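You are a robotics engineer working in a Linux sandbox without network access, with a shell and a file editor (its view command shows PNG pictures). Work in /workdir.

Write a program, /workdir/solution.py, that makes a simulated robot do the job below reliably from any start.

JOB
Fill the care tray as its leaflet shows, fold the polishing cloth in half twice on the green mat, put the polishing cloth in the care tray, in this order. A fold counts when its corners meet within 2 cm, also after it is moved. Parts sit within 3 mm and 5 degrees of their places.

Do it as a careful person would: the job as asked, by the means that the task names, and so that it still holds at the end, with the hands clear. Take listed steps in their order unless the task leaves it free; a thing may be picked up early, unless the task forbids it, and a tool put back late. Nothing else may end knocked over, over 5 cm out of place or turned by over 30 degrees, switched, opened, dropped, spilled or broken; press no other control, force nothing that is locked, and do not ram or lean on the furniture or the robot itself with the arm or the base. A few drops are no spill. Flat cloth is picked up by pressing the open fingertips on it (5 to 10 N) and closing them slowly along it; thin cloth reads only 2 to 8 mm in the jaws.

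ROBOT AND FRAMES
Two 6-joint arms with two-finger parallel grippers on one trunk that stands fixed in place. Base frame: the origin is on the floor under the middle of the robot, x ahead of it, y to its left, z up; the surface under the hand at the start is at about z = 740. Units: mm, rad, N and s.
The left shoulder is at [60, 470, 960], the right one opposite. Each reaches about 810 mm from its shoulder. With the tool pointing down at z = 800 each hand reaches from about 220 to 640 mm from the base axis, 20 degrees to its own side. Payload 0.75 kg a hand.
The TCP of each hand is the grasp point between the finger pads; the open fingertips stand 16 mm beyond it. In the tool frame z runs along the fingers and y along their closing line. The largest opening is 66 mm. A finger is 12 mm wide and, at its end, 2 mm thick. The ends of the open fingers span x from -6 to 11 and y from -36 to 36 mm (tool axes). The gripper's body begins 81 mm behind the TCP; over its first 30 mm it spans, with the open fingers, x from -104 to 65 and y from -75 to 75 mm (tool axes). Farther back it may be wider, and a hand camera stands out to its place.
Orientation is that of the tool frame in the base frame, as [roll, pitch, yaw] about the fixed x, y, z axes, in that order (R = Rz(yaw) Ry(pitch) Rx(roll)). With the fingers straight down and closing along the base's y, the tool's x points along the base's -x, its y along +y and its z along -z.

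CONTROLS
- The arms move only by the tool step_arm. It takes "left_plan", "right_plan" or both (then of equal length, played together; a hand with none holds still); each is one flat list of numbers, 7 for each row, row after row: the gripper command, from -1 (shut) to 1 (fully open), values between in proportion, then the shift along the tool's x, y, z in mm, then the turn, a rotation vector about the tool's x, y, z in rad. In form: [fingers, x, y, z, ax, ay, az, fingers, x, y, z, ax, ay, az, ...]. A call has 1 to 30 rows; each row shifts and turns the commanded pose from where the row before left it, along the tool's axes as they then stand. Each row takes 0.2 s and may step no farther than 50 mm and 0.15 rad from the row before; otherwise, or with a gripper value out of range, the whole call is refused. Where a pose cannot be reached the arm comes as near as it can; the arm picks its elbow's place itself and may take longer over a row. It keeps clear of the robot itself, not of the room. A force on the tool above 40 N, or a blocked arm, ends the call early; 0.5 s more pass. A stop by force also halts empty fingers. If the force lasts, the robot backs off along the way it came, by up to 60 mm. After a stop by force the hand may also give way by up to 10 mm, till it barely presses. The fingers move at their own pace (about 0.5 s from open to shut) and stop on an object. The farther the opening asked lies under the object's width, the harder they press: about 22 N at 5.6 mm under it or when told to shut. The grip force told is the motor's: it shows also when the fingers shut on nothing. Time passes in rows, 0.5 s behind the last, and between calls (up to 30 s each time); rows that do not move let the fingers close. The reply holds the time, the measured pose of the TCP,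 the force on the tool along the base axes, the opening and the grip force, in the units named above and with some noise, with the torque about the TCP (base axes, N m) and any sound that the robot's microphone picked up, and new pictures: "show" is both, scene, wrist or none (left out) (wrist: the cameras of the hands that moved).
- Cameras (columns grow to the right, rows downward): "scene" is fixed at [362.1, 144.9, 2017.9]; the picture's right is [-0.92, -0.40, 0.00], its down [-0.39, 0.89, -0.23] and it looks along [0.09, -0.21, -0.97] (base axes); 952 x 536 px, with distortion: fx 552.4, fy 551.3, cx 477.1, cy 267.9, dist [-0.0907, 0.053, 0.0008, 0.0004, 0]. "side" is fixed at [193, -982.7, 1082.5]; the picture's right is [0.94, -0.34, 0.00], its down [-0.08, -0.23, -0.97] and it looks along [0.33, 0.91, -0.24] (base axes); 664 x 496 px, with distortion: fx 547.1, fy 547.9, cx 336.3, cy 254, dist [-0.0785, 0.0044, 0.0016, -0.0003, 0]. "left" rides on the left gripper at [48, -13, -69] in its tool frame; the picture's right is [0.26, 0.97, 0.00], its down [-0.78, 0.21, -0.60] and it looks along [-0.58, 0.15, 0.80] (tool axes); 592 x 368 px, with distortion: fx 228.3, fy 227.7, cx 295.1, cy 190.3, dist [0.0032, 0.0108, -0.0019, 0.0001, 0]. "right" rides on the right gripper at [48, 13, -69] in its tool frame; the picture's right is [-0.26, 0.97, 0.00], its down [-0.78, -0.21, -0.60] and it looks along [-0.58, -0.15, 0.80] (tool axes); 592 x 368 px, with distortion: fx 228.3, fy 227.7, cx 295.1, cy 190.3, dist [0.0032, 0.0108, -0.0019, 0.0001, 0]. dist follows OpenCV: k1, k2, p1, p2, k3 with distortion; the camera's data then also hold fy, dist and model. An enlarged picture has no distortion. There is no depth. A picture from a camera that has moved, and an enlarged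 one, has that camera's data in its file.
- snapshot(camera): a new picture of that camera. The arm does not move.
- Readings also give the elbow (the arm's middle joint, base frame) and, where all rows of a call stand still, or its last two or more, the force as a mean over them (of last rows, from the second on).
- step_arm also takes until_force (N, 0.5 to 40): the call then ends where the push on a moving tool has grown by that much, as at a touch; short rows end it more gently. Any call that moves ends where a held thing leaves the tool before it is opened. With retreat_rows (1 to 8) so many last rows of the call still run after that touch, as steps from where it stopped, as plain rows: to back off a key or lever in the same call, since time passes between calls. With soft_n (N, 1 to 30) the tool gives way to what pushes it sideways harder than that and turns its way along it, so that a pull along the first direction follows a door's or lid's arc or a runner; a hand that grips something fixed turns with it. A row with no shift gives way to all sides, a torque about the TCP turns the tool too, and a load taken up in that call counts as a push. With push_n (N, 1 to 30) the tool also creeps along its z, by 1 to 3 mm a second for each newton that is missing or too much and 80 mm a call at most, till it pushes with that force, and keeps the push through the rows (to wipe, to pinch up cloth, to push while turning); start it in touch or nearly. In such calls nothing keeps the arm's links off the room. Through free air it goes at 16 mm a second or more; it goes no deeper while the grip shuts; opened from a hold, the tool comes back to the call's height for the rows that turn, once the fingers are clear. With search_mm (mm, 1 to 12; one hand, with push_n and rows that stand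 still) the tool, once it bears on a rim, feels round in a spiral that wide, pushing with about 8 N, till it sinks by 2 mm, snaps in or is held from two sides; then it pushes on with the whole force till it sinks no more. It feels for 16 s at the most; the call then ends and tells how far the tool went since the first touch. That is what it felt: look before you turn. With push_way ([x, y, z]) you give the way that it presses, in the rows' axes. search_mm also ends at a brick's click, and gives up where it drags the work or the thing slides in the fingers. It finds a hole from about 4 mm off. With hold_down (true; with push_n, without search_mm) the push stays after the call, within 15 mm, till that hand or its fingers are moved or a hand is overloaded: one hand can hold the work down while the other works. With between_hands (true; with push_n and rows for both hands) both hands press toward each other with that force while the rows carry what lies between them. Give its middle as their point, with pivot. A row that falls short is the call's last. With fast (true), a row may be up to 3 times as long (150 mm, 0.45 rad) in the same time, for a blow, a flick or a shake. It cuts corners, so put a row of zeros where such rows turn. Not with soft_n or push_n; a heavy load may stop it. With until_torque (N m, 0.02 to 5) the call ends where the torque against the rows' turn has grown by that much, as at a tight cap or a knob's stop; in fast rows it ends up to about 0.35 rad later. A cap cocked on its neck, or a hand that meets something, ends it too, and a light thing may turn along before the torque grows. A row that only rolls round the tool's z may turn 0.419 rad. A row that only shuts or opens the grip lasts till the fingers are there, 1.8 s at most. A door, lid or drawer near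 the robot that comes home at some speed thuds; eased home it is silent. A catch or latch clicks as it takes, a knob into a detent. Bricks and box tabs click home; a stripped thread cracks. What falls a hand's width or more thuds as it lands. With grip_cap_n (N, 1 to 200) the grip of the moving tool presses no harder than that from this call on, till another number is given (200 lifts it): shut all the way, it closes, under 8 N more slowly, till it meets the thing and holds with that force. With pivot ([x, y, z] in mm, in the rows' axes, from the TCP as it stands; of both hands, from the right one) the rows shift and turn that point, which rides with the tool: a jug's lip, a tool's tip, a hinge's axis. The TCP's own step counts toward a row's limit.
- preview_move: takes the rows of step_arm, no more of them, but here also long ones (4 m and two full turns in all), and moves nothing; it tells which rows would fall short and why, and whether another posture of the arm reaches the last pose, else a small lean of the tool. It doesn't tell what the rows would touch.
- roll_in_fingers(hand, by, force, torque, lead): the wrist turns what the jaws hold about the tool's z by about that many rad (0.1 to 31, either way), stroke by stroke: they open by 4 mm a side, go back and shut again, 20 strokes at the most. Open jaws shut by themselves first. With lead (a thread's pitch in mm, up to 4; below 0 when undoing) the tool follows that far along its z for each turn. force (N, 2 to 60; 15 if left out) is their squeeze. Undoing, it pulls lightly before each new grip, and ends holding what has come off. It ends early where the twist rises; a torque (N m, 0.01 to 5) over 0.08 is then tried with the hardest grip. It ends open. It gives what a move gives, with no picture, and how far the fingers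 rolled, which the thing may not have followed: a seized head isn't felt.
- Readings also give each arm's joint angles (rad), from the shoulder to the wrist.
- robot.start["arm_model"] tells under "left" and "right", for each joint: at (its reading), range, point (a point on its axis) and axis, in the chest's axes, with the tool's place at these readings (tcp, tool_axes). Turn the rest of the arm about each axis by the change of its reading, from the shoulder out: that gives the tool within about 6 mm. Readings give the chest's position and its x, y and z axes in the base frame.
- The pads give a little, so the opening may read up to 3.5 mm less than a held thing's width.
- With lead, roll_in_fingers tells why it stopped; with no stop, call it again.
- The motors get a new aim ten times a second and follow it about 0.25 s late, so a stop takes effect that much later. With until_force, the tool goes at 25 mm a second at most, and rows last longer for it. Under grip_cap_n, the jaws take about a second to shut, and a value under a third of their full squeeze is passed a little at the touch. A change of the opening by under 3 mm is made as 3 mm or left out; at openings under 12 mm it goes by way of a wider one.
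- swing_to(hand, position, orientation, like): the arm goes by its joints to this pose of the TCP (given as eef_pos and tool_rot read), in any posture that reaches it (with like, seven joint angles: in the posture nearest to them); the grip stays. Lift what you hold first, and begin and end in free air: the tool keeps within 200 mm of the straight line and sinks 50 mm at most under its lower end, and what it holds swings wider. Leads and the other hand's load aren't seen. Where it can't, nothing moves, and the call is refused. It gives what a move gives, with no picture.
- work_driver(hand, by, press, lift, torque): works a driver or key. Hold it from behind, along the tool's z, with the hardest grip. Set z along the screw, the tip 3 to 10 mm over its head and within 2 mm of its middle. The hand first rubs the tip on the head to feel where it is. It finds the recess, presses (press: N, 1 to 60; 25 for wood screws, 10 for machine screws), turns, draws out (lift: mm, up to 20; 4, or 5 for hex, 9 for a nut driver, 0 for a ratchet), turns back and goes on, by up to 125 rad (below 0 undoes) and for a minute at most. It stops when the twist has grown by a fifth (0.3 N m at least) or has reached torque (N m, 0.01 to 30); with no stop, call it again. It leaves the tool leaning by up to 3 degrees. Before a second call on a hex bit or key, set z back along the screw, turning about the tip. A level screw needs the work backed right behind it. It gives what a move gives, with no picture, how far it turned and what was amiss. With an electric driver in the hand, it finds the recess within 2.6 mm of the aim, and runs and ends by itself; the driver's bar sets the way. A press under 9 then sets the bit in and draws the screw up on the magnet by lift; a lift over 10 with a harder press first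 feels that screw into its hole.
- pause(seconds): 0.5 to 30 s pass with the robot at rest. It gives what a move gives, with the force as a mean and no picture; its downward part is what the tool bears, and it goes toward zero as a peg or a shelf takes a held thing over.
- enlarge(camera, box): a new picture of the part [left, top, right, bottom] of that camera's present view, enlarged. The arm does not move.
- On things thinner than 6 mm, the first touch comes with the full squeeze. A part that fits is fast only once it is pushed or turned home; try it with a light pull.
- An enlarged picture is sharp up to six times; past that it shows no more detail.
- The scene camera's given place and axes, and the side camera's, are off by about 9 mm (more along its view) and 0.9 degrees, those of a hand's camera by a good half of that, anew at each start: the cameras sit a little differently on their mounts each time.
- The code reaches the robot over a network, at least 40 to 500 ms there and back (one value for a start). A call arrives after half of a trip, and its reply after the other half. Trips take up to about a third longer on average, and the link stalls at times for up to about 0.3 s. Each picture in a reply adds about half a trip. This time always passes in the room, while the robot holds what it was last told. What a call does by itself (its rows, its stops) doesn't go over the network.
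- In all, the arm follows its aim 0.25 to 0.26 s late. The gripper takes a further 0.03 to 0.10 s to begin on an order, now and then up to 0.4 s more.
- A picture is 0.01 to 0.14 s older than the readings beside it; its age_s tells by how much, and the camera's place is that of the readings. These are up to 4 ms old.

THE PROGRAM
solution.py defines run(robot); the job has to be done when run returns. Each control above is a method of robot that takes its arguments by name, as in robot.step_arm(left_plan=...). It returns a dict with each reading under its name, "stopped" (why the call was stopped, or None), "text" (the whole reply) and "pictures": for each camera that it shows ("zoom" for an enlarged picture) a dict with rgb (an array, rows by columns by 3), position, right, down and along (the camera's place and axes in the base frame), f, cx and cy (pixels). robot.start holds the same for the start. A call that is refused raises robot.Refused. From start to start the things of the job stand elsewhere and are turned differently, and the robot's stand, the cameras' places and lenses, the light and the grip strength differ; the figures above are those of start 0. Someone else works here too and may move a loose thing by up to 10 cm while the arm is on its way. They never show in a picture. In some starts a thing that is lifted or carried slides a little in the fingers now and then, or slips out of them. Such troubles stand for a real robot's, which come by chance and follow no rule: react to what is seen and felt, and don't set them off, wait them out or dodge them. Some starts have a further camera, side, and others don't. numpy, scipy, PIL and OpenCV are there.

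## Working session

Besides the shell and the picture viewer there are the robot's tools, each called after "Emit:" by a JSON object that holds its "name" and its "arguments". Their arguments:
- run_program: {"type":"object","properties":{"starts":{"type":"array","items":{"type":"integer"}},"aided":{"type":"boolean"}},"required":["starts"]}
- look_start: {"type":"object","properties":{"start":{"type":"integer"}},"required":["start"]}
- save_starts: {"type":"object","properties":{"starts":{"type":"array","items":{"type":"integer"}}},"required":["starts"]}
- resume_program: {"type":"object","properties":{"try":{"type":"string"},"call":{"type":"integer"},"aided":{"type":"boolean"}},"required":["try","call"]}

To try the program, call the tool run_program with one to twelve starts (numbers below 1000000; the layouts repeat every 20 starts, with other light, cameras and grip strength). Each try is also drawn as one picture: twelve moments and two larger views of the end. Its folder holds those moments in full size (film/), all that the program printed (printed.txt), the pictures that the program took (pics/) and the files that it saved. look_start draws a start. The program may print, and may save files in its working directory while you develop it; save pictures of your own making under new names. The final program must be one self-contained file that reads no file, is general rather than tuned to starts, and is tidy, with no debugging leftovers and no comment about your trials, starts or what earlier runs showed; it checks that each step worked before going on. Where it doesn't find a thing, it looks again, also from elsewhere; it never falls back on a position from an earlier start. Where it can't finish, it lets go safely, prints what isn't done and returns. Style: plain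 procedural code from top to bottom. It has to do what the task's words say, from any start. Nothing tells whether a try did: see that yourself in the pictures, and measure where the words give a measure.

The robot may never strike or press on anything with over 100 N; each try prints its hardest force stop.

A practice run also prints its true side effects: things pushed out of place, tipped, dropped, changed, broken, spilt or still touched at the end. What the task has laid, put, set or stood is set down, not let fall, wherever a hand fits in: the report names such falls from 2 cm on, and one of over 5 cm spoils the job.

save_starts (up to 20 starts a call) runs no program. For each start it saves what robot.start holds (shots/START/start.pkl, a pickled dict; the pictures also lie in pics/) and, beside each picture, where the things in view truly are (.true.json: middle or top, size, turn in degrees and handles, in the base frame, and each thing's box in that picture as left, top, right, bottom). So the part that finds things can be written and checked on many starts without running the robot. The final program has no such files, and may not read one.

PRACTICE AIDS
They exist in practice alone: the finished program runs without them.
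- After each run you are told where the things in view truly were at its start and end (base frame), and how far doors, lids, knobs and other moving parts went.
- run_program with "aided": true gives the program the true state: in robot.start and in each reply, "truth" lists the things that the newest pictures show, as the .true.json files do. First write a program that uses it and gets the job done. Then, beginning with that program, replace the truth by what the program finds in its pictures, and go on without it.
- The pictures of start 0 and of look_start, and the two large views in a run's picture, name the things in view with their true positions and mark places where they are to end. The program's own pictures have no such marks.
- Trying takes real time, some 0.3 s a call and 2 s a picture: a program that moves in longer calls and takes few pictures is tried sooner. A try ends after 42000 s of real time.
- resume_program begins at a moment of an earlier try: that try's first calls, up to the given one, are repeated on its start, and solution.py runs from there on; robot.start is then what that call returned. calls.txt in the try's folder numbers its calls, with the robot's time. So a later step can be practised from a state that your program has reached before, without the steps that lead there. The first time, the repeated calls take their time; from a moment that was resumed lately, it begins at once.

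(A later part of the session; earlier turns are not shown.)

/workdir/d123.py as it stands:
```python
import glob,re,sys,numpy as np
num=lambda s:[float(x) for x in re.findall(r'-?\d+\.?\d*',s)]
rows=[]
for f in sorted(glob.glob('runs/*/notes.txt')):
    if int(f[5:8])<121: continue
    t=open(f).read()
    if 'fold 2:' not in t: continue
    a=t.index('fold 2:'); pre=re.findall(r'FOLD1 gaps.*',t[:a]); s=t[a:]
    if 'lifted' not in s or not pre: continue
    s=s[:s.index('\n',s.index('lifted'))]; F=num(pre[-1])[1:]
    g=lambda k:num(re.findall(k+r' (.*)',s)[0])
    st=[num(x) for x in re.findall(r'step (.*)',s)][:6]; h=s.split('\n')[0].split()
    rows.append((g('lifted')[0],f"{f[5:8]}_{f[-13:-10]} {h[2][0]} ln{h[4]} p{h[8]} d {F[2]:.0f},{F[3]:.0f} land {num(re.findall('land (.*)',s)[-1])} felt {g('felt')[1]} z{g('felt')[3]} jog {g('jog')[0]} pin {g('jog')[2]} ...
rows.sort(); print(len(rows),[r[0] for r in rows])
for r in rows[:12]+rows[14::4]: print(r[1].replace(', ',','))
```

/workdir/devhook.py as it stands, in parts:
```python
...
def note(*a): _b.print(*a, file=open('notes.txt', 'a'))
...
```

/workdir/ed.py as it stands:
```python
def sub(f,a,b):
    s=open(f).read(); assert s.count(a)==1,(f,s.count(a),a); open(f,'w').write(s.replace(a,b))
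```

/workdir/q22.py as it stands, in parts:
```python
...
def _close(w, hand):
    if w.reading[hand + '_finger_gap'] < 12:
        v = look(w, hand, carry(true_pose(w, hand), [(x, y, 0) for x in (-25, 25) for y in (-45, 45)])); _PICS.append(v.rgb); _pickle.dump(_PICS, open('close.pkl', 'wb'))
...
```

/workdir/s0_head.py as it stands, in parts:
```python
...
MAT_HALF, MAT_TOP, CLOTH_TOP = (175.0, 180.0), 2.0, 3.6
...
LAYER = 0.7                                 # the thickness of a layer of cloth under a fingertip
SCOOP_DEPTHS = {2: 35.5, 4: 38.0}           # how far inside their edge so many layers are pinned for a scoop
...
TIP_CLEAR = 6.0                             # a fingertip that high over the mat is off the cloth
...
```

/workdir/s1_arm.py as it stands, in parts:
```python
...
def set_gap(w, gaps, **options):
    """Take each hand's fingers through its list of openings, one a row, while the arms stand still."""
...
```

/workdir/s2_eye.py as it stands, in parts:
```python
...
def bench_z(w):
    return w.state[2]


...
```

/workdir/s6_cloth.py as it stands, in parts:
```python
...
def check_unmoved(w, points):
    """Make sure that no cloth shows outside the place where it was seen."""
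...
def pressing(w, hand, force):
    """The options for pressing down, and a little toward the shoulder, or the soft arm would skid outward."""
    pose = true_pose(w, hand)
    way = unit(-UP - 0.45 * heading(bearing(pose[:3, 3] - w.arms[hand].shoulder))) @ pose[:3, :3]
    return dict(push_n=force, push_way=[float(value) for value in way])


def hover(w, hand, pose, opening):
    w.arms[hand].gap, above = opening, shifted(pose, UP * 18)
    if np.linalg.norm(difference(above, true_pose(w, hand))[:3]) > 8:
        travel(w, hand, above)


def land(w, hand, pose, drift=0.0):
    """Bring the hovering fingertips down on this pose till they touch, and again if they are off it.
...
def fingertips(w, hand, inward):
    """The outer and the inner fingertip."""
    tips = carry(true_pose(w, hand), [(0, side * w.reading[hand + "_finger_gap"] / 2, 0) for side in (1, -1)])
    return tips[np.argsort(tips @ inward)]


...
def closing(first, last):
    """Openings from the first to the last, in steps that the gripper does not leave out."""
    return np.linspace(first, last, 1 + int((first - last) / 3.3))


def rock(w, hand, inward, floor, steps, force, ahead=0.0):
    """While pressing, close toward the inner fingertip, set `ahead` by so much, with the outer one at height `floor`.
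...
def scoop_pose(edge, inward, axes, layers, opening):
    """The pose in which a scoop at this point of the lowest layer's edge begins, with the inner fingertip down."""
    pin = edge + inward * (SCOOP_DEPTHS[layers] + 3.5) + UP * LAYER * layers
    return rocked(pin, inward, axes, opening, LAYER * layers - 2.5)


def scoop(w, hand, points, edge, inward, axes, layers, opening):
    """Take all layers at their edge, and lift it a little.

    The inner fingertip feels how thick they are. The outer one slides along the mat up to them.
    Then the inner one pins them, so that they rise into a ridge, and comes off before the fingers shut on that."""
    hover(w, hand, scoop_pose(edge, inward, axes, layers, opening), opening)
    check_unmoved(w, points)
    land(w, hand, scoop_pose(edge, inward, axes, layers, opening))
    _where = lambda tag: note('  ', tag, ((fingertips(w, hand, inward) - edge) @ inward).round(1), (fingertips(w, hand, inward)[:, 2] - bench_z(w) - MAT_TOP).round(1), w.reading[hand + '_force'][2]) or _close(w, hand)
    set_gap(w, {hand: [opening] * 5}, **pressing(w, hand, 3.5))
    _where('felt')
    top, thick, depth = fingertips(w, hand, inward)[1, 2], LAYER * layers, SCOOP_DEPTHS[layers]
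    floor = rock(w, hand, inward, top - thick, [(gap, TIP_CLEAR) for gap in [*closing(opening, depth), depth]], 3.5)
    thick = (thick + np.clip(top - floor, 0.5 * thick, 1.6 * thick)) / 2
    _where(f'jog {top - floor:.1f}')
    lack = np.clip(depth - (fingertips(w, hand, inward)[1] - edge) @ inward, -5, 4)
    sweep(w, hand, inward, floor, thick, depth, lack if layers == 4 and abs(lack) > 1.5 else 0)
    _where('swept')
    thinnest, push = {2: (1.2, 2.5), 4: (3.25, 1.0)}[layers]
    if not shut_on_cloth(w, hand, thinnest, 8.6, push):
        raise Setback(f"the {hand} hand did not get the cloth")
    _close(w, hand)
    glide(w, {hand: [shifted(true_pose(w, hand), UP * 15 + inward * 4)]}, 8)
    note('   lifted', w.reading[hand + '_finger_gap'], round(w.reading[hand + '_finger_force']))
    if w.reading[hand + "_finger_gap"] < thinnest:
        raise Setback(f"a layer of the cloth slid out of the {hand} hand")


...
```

```bash
cd /workdir && cat > d124.py <<'E'
import glob,re,sys,numpy as np
num=lambda s:[float(x) for x in re.findall(r'-?\d+\.?\d*',s)]
R={2:[],4:[]}
for f in sorted(glob.glob('runs/*/notes.txt')):
    if int(f[5:8])<int(sys.argv[1]): continue
    t=open(f).read()
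    for m in re.finditer(r'(fold 2:|carry: lean)(.*?)shut (\S+)[^\n]*\n(?:   lifted (\S+))?',t,re.S):
        s=m[2]
        if 'jog' not in s: continue
        g=lambda k:num(re.findall(k+r' (.*)',s)[0]); st=[num(x) for x in re.findall(r'step (.*)',s)]
        n=2 if 'fold' in m[1] else 4; first=t.count(m[1],0,m.start())==0
        set_pin=g('swept')[1]-sum(x[2] for x in st)
        R[n].append((g('jog')[2]-g('felt')[1],g('jog')[2],set_pin,g('jog')[5],float(m[4] or 0),float(m[3]),f[5:8]+'_'+f[-13:-10]+('' if first else '*')))
for n in R:
    print(n,'layers: skid pin setpin Fz lifted')
    print(' | '.join(f"{r[0]:.0f} {r[1]:.0f} {r[2]:.0f} F{r[3]:.0f} {r[4] or -r[5]}{'*'*('*' in r[6])}" for r in sorted(R[n])))
E
python3 d124.py 121; sed -n '/^def play/,/^def glide/p' s1_arm.py | grep -v "note("
```

```text
2 layers: skid pin setpin Fz lifted
-14 25 39 F10 3.0 | -13 24 37 F9 2.4 | -13 28 40 F11 2.8* | -12 28 27 F13 3.6 | -11 28 27 F7 2.9 | -11 28 35 F9 2.9* | -9 30 30 F11 2.2* | -8 31 31 F12 2.9 | -8 31 37 F10 3.2 | -7 33 40 F8 4.9 | -7 34 41 F12 2.6* | -7 33 34 F13 3.2* | -7 34 33 F10 4.8 | -6 32 32 F12 3.1* | -6 33 34 F1 2.4 | -6 34 34 F14 5.0 | -6 32 32 F11 4.8 | -6 34 35 F12 4.8 | -6 35 34 F11 4.7 | -6 31 35 F12 5.1 | -6 34 36 F11 4.5 | -6 34 36 F10 2.8 | -5 34 39 F12 4.2 | -5 34 34 F6 4.5 | -5 34 34 F16 -9.4* | -5 34 39 F13 -9.2 | -5 32 32 F10 -9.2* | -5 35 38 F-0 2.6* | -5 33 35 F14 3.3 | -5 36 37 F12 5.2 | -5 34 34 F13 -8.6* | -5 33 34 F14 2.3* | -4 35 35 F10 4.9 | -4 36 36 F12 2.6* | -4 36 36 F12 4.9 | -4 38 38 F12 5.2 | -4 34 33 F15 4.2 | -4 37 36 F13 4.8 | -4 37 37 F12 4.8 | -3 33 32 F6 6.2 | -3 36 36 F7 2.8* | -3 38 38 F12 5.2 | -3 37 36 F16 3.7* | -3 38 38 F12 2.7* | -3 38 38 F10 6.5 | -3 37 37 F15 4.1 | -3 36 36 F10 2.6 | -3 37 37 F8 6.1 | -3 38 38 F13 2.5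 | -3 37 36 F8 4.0 | -2 35 35 F5 4.7 | -2 37 37 F9 3.7* | -2 38 38 F14 4.1 | -2 36 35 F12 4.3 | -2 40 40 F8 4.5 | -2 36 35 F5 4.1 | -2 36 36 F17 4.2 | -2 37 38 F3 3.3* | -2 38 37 F7 2.9* | -1 37 37 F0 5.3 | -1 36 35 F5 4.9 | -1 37 38 F-0 4.6 | -1 37 37 F18 5.2 | -1 38 39 F0 2.6* | -1 36 36 F4 4.9 | -0 37 37 F4 5.1 | -0 39 38 F10 5.1 | -0 41 41 F16 -9.2* | 0 39 38 F5 4.8
4 layers: skid pin setpin Fz lifted
-7 34 44 F10 6.1* | -7 34 42 F8 -3.1* | -6 36 40 F8 3.6 | -6 36 39 F9 8.2 | -6 33 40 F11 5.8 | -6 37 38 F13 4.2 | -5 38 38 F9 6.3 | -5 36 40 F9 3.5 | -5 37 38 F11 3.7 | -5 36 41 F11 -3.2 | -5 34 40 F9 7.2 | -4 39 39 F10 3.5* | -4 38 38 F13 7.0 | -4 38 38 F11 6.3 | -4 39 37 F10 3.8 | -4 37 37 F7 -2.9 | -4 38 38 F12 3.4 | -4 37 38 F9 7.2 | -4 38 38 F10 6.8 | -4 40 37 F9 3.9 | -4 36 39 F11 3.7 | -4 40 37 F9 3.7 | -4 40 39 F12 3.8 | -3 38 38 F9 7.6 | -3 37 36 F13 3.3 | -3 37 38 F14 3.3 | -3 38 37 F14 3.7 | -3 40 37 F13 7.5 | -3 38 38 F10 3.9 | -3 37 37 F5 3.4 | -3 39 39 F13 3.8 | -3 42 37 F9 3.7 | -2 39 38 F14 3.4 | -2 38 37 F9 3.5 | -2 41 38 F10 3.9 | -2 42 38 F-0 3.7 | -2 40 39 F12 -3.1* | -2 42 37 F15 4.3 | -2 39 38 F14 3.6 | -2 42 37 F15 3.8 | -2 40 37 F13 6.5 | -2 39 39 F1 7.3 | -2 40 37 F13 4.2 | -1 40 38 F13 3.5 | -1 40 38 F17 3.7 | -1 42 38 F7 4.8 | -1 42 37 F11 4.0 | 1 42 36 F9 3.7
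def play(w, tracks, gaps=None, **options):
    """Move through the poses of each hand's track, one a row. Returns whether a touch ended the move.

    A call that presses begins with a few still rows, in which the push builds up."""
    count, done, presses = len(next(iter(tracks.values()))), 0, "push_n" in options
    gaps = {hand: np.broadcast_to((gaps or {}).get(hand, w.arms[hand].gap), count) for hand in tracks}
    while done < count:
        size = count - done if count - done <= 30 else min(30, (count - done + 1) // 2)
        rows = ([done] * 4 * presses + list(range(done, done + size)))[:30]
        plans = {hand: plan_rows(w, hand, [track[k] for k in rows], gaps[hand][rows], presses)
                 for hand, track in tracks.items()}
        reply = call(w, "step_arm", show="none", **{hand + "_plan": plans[hand][0] for hand in plans}, **options)
        stopped, short = reply["stopped"], re.search(r"out of reach.*?row (\d+)", reply["text"])
        row = re.search(r"row (\d+)", stopped or "") or short
        last = int(np.clip(int(row[1]) if row else len(rows), 1, len(rows))) - 1
        for hand, (_, states) in plans.items():
            aimed, run, w.arms[hand].gap = states[last]
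            w.arms[hand].trail += tracks[hand][done:rows[last] + 1]
            note_lead(w, hand, aimed, run)
        for hand in tracks:
            check_grip(w, hand)
        if stopped and "left the tool" not in stopped and not presses:
            if "until_force" in options:
                return True
            raise Setback(stopped)
        done = rows[last] + 1
        for hand in tracks if short and done == count else ():
            if np.linalg.norm((true_pose(w, hand) - tracks[hand][-1])[:3, 3]) > 15:
                w.arms[hand].barred.append(tracks[hand][-1])
                raise Setback(f"a pose was out of the {hand} hand's reach")
    return False


def glide(w, paths, stride=30.0, gaps=None, **options):
```

```bash
cd /workdir && python3 - <<'E'
from ed import sub
t=open('s6_cloth.py').read()
a=t.index('    hover(w, hand, scoop_pose(edge, inward, axes, layers, opening), opening)'); b=t.index('    lack = np.clip(')
print(t[a:b])
new='''    thick, depth = LAYER * layers, SCOOP_DEPTHS[layers]
    _x = _where = lambda tag: note('  ', tag, ((fingertips(w, hand, inward) - edge) @ inward).round(1), (fingertips(w, hand, inward)[:, 2] - bench_z(w) - MAT_TOP).round(1), w.reading[hand + '_force'][2]) or _close(w, hand)
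    for gap in (opening, opening - 8):
        hover(w, hand, scoop_pose(edge, inward, axes, layers, gap), gap)
        check_unmoved(w, points)
        land(w, hand, scoop_pose(edge, inward, axes, layers, gap))
        set_gap(w, {hand: [gap] * 5}, **pressing(w, hand, 3.5))
        _where('felt')
        top = fingertips(w, hand, inward)[1, 2]
        floor = rock(w, hand, inward, top - thick, [(step, TIP_CLEAR) for step in [*closing(gap, depth), depth]], 3.5)
        _where(f'jog {top - floor:.1f}')
        if (edge - fingertips(w, hand, inward)[0]) @ inward < 4.3:
            break
    thick = (thick + np.clip(top - floor, 0.5 * thick, 1.6 * thick)) / 2
'''
t=t[:a]+new+t[b:]
open('s6_cloth.py','w').write(t)
sub('s6_cloth.py','''    The inner fingertip feels how thick they are. The outer one slides along the mat up to them.
    Then the inner one pins them, so that they rise into a ridge, and comes off before the fingers shut on that."""''','''    The inner fingertip feels how thick they are. The outer one slides along the mat up to them, or if it sticks, is
    set down nearer. Then the inner one pins them, so that they rise into a ridge, and comes off before they shut."""''')
E
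cat final.py; sed -n '330,520p' s5_parts.py | grep -v "^ *note("
```

```text
    hover(w, hand, scoop_pose(edge, inward, axes, layers, opening), opening)
    check_unmoved(w, points)
    land(w, hand, scoop_pose(edge, inward, axes, layers, opening))
    _where = lambda tag: note('  ', tag, ((fingertips(w, hand, inward) - edge) @ inward).round(1), (fingertips(w, hand, inward)[:, 2] - bench_z(w) - MAT_TOP).round(1), w.reading[hand + '_force'][2]) or _close(w, hand)
    set_gap(w, {hand: [opening] * 5}, **pressing(w, hand, 3.5))
    _where('felt')
    top, thick, depth = fingertips(w, hand, inward)[1, 2], LAYER * layers, SCOOP_DEPTHS[layers]
    floor = rock(w, hand, inward, top - thick, [(gap, TIP_CLEAR) for gap in [*closing(opening, depth), depth]], 3.5)
    thick = (thick + np.clip(top - floor, 0.5 * thick, 1.6 * thick)) / 2
    _where(f'jog {top - floor:.1f}')

# build the clean program
import glob,re,py_compile,sys
src=''.join(open(f).read() for f in sorted(glob.glob('/workdir/s[0-8]_*.py')))
out=[l for l in src.split('\n') if not (re.match(r'\s*(note\(|_[a-z]\w*(\(| = ))',l) or l.endswith('# DEV'))]
src=re.sub(r'\n{4,}','\n\n\n','\n'.join(out)).rstrip()+'\n'
dst=sys.argv[1] if len(sys.argv)>1 else '/workdir/solution.py'
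open(dst,'w').write(src); py_compile.compile(dst,doraise=True)
import ast,builtins
tree=ast.parse(src); top={n.name for n in tree.body if isinstance(n,(ast.FunctionDef,ast.ClassDef))}|{x.id for n in tree.body if isinstance(n,ast.Assign) for t in n.targets for x in ast.walk(t) if isinstance(x,ast.Name)}|{(a.asname or a.name) for n in tree.body if isinstance(n,(ast.Import,ast.ImportFrom)) for a in n.names}
used={x.id for x in ast.walk(tree) if isinstance(x,ast.Name) and isinstance(x.ctx,ast.Load)}
print('unused top:',sorted(top-used-{'run'}))
for f in tree.body:
    if isinstance(f,ast.FunctionDef):
        st={x.id for x in ast.walk(f) if isinstance(x,ast.Name) and isinstance(x.ctx,ast.Store)}|{a.arg for x in ast.walk(f) if isinstance(x,ast.arguments) for a in x.args+x.kwonlyargs+[y for y in (x.vararg,x.kwarg) if y]}|{x.name for x in ast.walk(f) if isinstance(x,(ast.FunctionDef,ast.ExceptHandler)) and x is not f and x.name}
        ld={x.id for x in ast.walk(f) if isinstance(x,ast.Name) and isinstance(x.ctx,ast.Load)}
        if ld-st-top-set(dir(builtins)): print('UNDEFINED',f.name,ld-st-top-set(dir(builtins)))
        if st-ld-{'_'}: print('unused',f.name,st-ld-{'_'})
print(len(src.split('\n')),'lines; longest',max(map(len,src.split('\n'))))
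        if edges > 0.62:
            break
    if edges > 0.4:
        arm.held = np.linalg.inv(tip) @ pose


def let_go(w, hand, opening):
    arm, gap = w.arms[hand], w.reading[hand + "_finger_gap"]
    w.parts[arm.holds], arm.holds = true_pose(w, hand) @ arm.held, None
    set_gap(w, {hand: np.minimum(OPEN, gap + np.array([-3, 0, 3, opening, opening]))})


def foot_of(w, hand):
    return true_pose(w, hand) @ w.arms[hand].held


def set_down(w, hand, places):
    """Set the held part down in one of these poses, and let go only once the ground holds it up."""
    arm, name = w.arms[hand], w.arms[hand].holds
    place = best_place(w, hand, name, arm.held, places, 9)[1]
    if place is None:
        place = foot_of(w, hand)
        place = frame(places[0][1][:3, 3] + UP * (place[2, 3] - corners_of(name, place)[:, 2].min()), place[:3, :3])

    def over(height):
        return shifted(place, UP * height) @ np.linalg.inv(arm.held)

    travel(w, hand, over(18))
    check_hold(w, hand)
    glide(w, {hand: [over(18), over(8)]}, 6)
    for depth, highest in ((2.5, 0.5), (4, 2), (6, np.inf), (11, np.inf), (18, np.inf)):
        glide(w, {hand: [over(-depth)]}, 2.5, until_force=6)
        if 1 - depth < foot_of(w, hand)[2, 3] - place[2, 3] < highest:
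            break
    let_go(w, hand, 9 + np.clip(room_around(w, carry(true_pose(w, hand), moving_points(w, hand))), -2, 17))
    w.parts[name] = shifted(place, (w.parts[name] - place)[:3, 3] * [1, 1, 0])
    rise(w, hand, PARTS[name]["height"] + 25)


def look_at_hole(w, name):
    """From one picture, see how the part sits in the right hand and where exactly its hole is."""
    mouth = carry(hole_pose(w, name), UP * HOLE_DEPTH)
    ends = carry(foot_of(w, "right"), UP * [[0], [PARTS[name]["height"] + 4]])
    view = look(w, "right", np.vstack([ring(mouth, 50, 8)[:, 0], ends]))
    check_hold(w, "right", view)
    for other, place in [*w.parts.items(), (name, foot_of(w, "right"))]:
        for _, corners in pieces_of(other):
            hide(view, carry(place, corners), 3)
    w.spread[TRAY, TRAY] += np.diag([2.0, 2.0, 0.008]) ** 2
    before = hole_pose(w, name)[:3, 3] - true_pose(w, 'right')[:3, 3]  # DEV
    found = calibrate(w, view, ["holes"], 7 * pixels_per_mm(view, mouth))
    return found


def is_seated(w, name):
    """Look whether the part under the right hand sits down in its hole, and note where it is."""
    place = hole_pose(w, name)
    guesses = [shifted(place, UP * height) for height in (0, 10, HOLE_DEPTH)]
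    view = look_at_part(w, "right", name, place)
    pose, edges = best_fit(w, view, name, guesses, np.diag([0.7, 0.7, 1.0, 0.02, 0.02, 0.03]), 3, 0.08)
    if edges < 0.42 or pose[2, 3] > place[2, 3] + 5:
        w.parts[name] = pose if edges > 0.55 else w.parts[name]
        return False
    w.seated.append(name)
    w.parts[name] = place
    return True


def find_in_hole(w, name):
    """Take the right hand over the part's hole, and look from there whether it sits in it."""
    above = carry(hole_pose(w, name), UP * (PARTS[name]["height"] + 35))
    travel(w, "right", frame(above, hand_axes(bearing(above - w.arms["right"].shoulder), 0.2)))
    return is_seated(w, name)


def seat(w, name):
    """Put the part in the right hand into its hole. Returns whether it went in.

    The hand tilts a little on its way down, so that all joints keep running and none sticks."""
    hand, arm = "right", w.arms["right"]
    place = best_place(w, hand, name, arm.held, like_places(name, hole_pose(w, name)), 9)[1]
    if place is None:
        return False
    spin, errors, allowance = np.linalg.inv(hole_pose(w, name)) @ place, [], np.zeros(3)
    tilts = [0.003 * heading(bearing(place[:3, 3] - arm.shoulder) + angle) for angle in ANY_TURN[3::6]]

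    def over(height, tilt=np.zeros(3)):
        twist = np.r_[allowance + UP * (HOLE_DEPTH + height), tilt * max(height, -5)]
        return nudged(hole_pose(w, name) @ spin, twist) @ np.linalg.inv(arm.held)

    def miss():
        return (foot_of(w, hand) - hole_pose(w, name))[:3, 3]

    for attempt in range(6):
        camera_side = over(0)[:3, 0]
        for height in (22, 45):
            travel(w, hand, shifted(over(height), -(22 + (33 + height) * camera_side[2]) * camera_side * [1, 1, 0]))
            if look_at_hole(w, name):
                break
        else:
            raise Setback(f"the hole for the {name} is not where it was")
        joints = joints_for(w, hand, over(0), read_joints(w, hand))
        tilt = max(tilts, key=lambda tilt: np.abs(joints_for(w, hand, over(15, tilt), joints) - joints)[:5].min())
        glide(w, {hand: [over(max(30, height), tilt), over(12, tilt)]}, 8)
        glide(w, {hand: [over(level, tilt) for level in (0, -5, -HOLE_DEPTH - 4)]}, 3, until_force=3.5)
        if min(abs(miss()[2]), abs(miss()[2] - HOLE_DEPTH)) > 3:
            glide(w, {hand: [shifted(true_pose(w, hand), -UP * max(7, miss()[2] + 4))]}, 3, until_force=5)
        if miss()[2] < 4:
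            check_hold(w, hand)
        if -8 < miss()[2] < 4:
            let_go(w, hand, 9)
            rise(w, hand, PARTS[name]["height"] + 25)
            if not is_seated(w, name) and not find_in_hole(w, name):
                raise Setback(f"the {name} does not sit in its hole")
            return True
        errors.append((miss() - allowance) * [1, 1, 0])
        allowance = 0.25 * attempt * heading(2.4 * attempt) - np.sum(errors, axis=0) / (len(errors) + 1.5)
        glide(w, {hand: [shifted(true_pose(w, hand), UP * (HOLE_DEPTH + 22 - miss()[2]))]}, 7)
    return False


def stand_for_right(w, name, spot):
    """Stand a part on the spot. A fallen one may first have to be laid there the other way round."""
    for laying in (False, True):
        goals = {hand: lying_places(w, hand, name, spot) if laying else standing_places(name, spot) for hand in HANDS}
        plans = {hand: choose_hold(w, hand, name, goals[hand]) for hand in HANDS}
        hand = min(HANDS, key=lambda hand: plans[hand][0])
        if plans[hand][1] is not None:
            _, held, w.parts[name] = plans[hand]
            take(w, hand, name, held)
            set_down(w, hand, goals[hand])
            if laying:
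                raise Setback(f"the {name} had to be turned round")
            return
    w.misses.append((name, middle_of(name, w.parts[name])))
    raise Setback(f"the {name} seems to be out of reach")


def bring_to_tray(w, name):
    """Take a part with the right hand and seat it. One out of its reach is first stood on the mat for it."""
    see_tray(w)
    find_parts(w)
    spot, goals = relay_spot(w, name), like_places(name, hole_pose(w, name))
    stands = name in w.parts and w.parts[name][2, 2] > 0.9
    if stands and np.linalg.norm((w.parts[name] - hole_pose(w, name))[:2, 3]) < 16 and find_in_hole(w, name):
        return
    if w.arms["left"].holds:
        set_down(w, "left", standing_places(name, spot))
    elif not w.arms["right"].holds and (w.parts[name][2, 2] < 0.9 or choose_hold(w, "right", name, goals)[0] > 5):
        stand_for_right(w, name, spot)
    park(w, "left")
    if not w.arms["right"].holds:
        _, held, place = choose_hold(w, "right", name, goals)
        if held is None:
            raise Setback(f"the right hand has no hold on the {name}")
        w.parts[name] = place
        take(w, "right", name, held)
    if not seat(w, name):
        set_down(w, "right", standing_places(name, spot))
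        raise Setback(f"the {name} did not go into its hole")


def check_tray(w):
    """Make sure that all parts still sit in their holes, in doubt from close by. Put in again what does not."""
    before = w.state.copy()
    see_tray(w)
    if np.linalg.norm((w.state - before)[TRAY] * [1, 1, 130]) < 5:
        w.state = before
        w.parts.update({name: hole_pose(w, name) for name in w.seated})
    view = look_at_spots(w, "scene", [hole_pose(w, name)[:3, 3] for name in PARTS], 30)
    shown = {name: fit_part(w, view, name, hole_pose(w, name), on_the_level(1, 0.02), 2)[1] for name in w.seated}
    for name in PARTS:
        if shown.get(name, 1) < 0.55:
            w.seated.remove(name)
            find_in_hole(w, name)
        if name not in w.seated:
            bring_to_tray(w, name)
            raise Setback(f"the {name} had come out of its hole")
```

```bash
cd /workdir && sed -n '/^def ground_under/,$p' s4_parts_eye.py | grep -v "^ *note("; sed -n '/^def check_grip/,/^def /p' s1_arm.py; grep -n "backdrop" s*.py | grep -v solution | cut -c1-150
```

```text
def ground_under(w, point):
    """The point of the bench, mat, tray or pen stand that lies under this one."""
    on_mat, in_tray = (carry(np.linalg.inv(pose), point)[:2] for pose in (mat_pose(w), tray_pose(w)))
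    height = CLOTH_TOP if (np.abs(on_mat) < MAT_HALF).all() else 0
    if (np.abs(in_tray) < TRAY_HALF).all():
        height = INSERT_TOP if in_tray[0] < INSERT_END else TRAY_FLOOR
    if "stand" in w.parts and (np.abs(carry(np.linalg.inv(w.parts["stand"]), point)[:2]) < STAND["box"]).all():
        height = STAND["height"]
    return np.array([point[0], point[1], bench_z(w) + height])


def standing(name, spot):
    return [frame(spot, turn(UP * yaw)) for yaw in ANY_TURN[:12 if "box" in shape_of(name) else 1]]


def lying(name, spot):
    shape = PARTS[name]
    rests = zip((0, np.pi / 2), shape["box"]) if "box" in shape else [(0, shape["width"] / 2)]
    from_middle = frame(UP * -shape["height"] / 2)
    return [frame(spot + UP * rise, turn(UP * yaw) @ turn([0, -np.pi / 2, 0]) @ turn(UP * roll)) @ from_middle
            for roll, rise in rests for yaw in ANY_TURN]


def middle_of(name, pose):
    return carry(pose, UP * shape_of(name)["height"] / 2)


def in_view(view, name, pose):
    return (np.abs(project(view, middle_of(name, pose)) / view.size - 0.5) < 0.8).all()


def is_possible(w, name, pose):
    """Whether the thing could be there: neither in the tray's wall nor in another thing."""
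    middle = middle_of(name, pose)
    local = carry(np.linalg.inv(tray_pose(w)), middle)
    in_wall = -TRAY_WALL - 4 < (np.abs(local[:2]) - TRAY_HALF).max() < 4 and local[2] < TRAY_TOP + 4
    in_other = any(distance_to(other, place, middle) <= 2 for other, place in w.parts.items() if other != name)
    return not in_wall and not in_other


def grounded(w, name, pose):
    """This pose, raised or lowered onto what lies under it."""
    return shifted(pose, UP * (ground_under(w, middle_of(name, pose))[2] - corners_of(name, pose)[:, 2].min()))


def likelihood(w, name, pose):
    """How much a sighting there counts: less far from the work, and less each time a hand has missed it there."""
    x, y, _ = carry(np.linalg.inv(mat_pose(w)), middle_of(name, pose))
    return is_possible(w, name, pose) * 0.62 ** (times_missed(w, name, pose) + (x > 260 or not -430 < y < 520))


def times_missed(w, name, pose):
    return sum(missed == name and np.linalg.norm(place - middle_of(name, pose)) < 15 for missed, place in w.misses)


def varied(name, poses):
    """The first of these poses that differ from each other, with only some at any one place."""
    chosen, weights = [], [20 * ("box" in shape_of(name)), 0, 30, 1]
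    for pose in poses:
        near = [other for other in chosen if np.linalg.norm(middle_of(name, other) - middle_of(name, pose)) < 30]
        if len(near) < 16 and all(np.abs((pose - other)[:3] * weights).max() > 4 for other in near):
            chosen.append(pose)
        if len(chosen) == 40:
            break
    return chosen


def search(w, view, name, guesses, reach):
    """A score of at most 1 and the likeliest pose of the thing within `reach` mm of one of these guesses.

    A pen's colour may not stand out from its stand, so there its edges suffice."""
    rough = [(*match_colours(w, view, name, guess, reach), guess) for guess in guesses if in_view(view, name, guess)]
    rough = [grounded(w, name, pose) if np.linalg.norm((pose - guess)[:3, 3]) > 12 else pose
             for _, pose, guess in sorted(rough, key=lambda found: -found[0])]
    starts = [(0.0, match_colours(w, view, name, pose, 10)[1])
              for pose in varied(name, (pose for pose in rough if is_possible(w, name, pose)))]
    if "pen" in name and "stand" in w.parts:
        in_stand = [w.parts["stand"] @ frame((0, y, 4)) for y in (-40, 40)]
        starts += [(0.4, pose) for pose in in_stand if in_view(view, name, pose) and is_possible(w, name, pose)]
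    best = (0.0, None)
    for least, pose in starts:
        fits = [fit_part(w, view, name, pose, on_the_level(3), 3)]
        if fits[0][1] < 0.6:
            fits.append(fit_part(w, view, name, pose, on_the_level(4), 6))
        fit, edges = max(fits, key=lambda found: found[1])
        colours = max(least, match_colours(w, view, name, fit, 0)[0])
        best = max(best, (np.cbrt(colours * edges ** 2) * likelihood(w, name, fit), fit), key=lambda found: found[0])
    return best


def check_grip(w, hand):
    arm = w.arms[hand]
    if w.reading[hand + "_finger_gap"] < 0.4 * arm.load:
        name, arm.holds, arm.load = arm.holds, None, 0.0
        if name:
            w.parts[name] = frame([*(true_pose(w, hand) @ arm.held)[:2, 3], bench_z(w)])
        raise Setback(f"the {name or 'cloth'} slipped out of the {hand} hand")


def play(w, tracks, gaps=None, **options):
```

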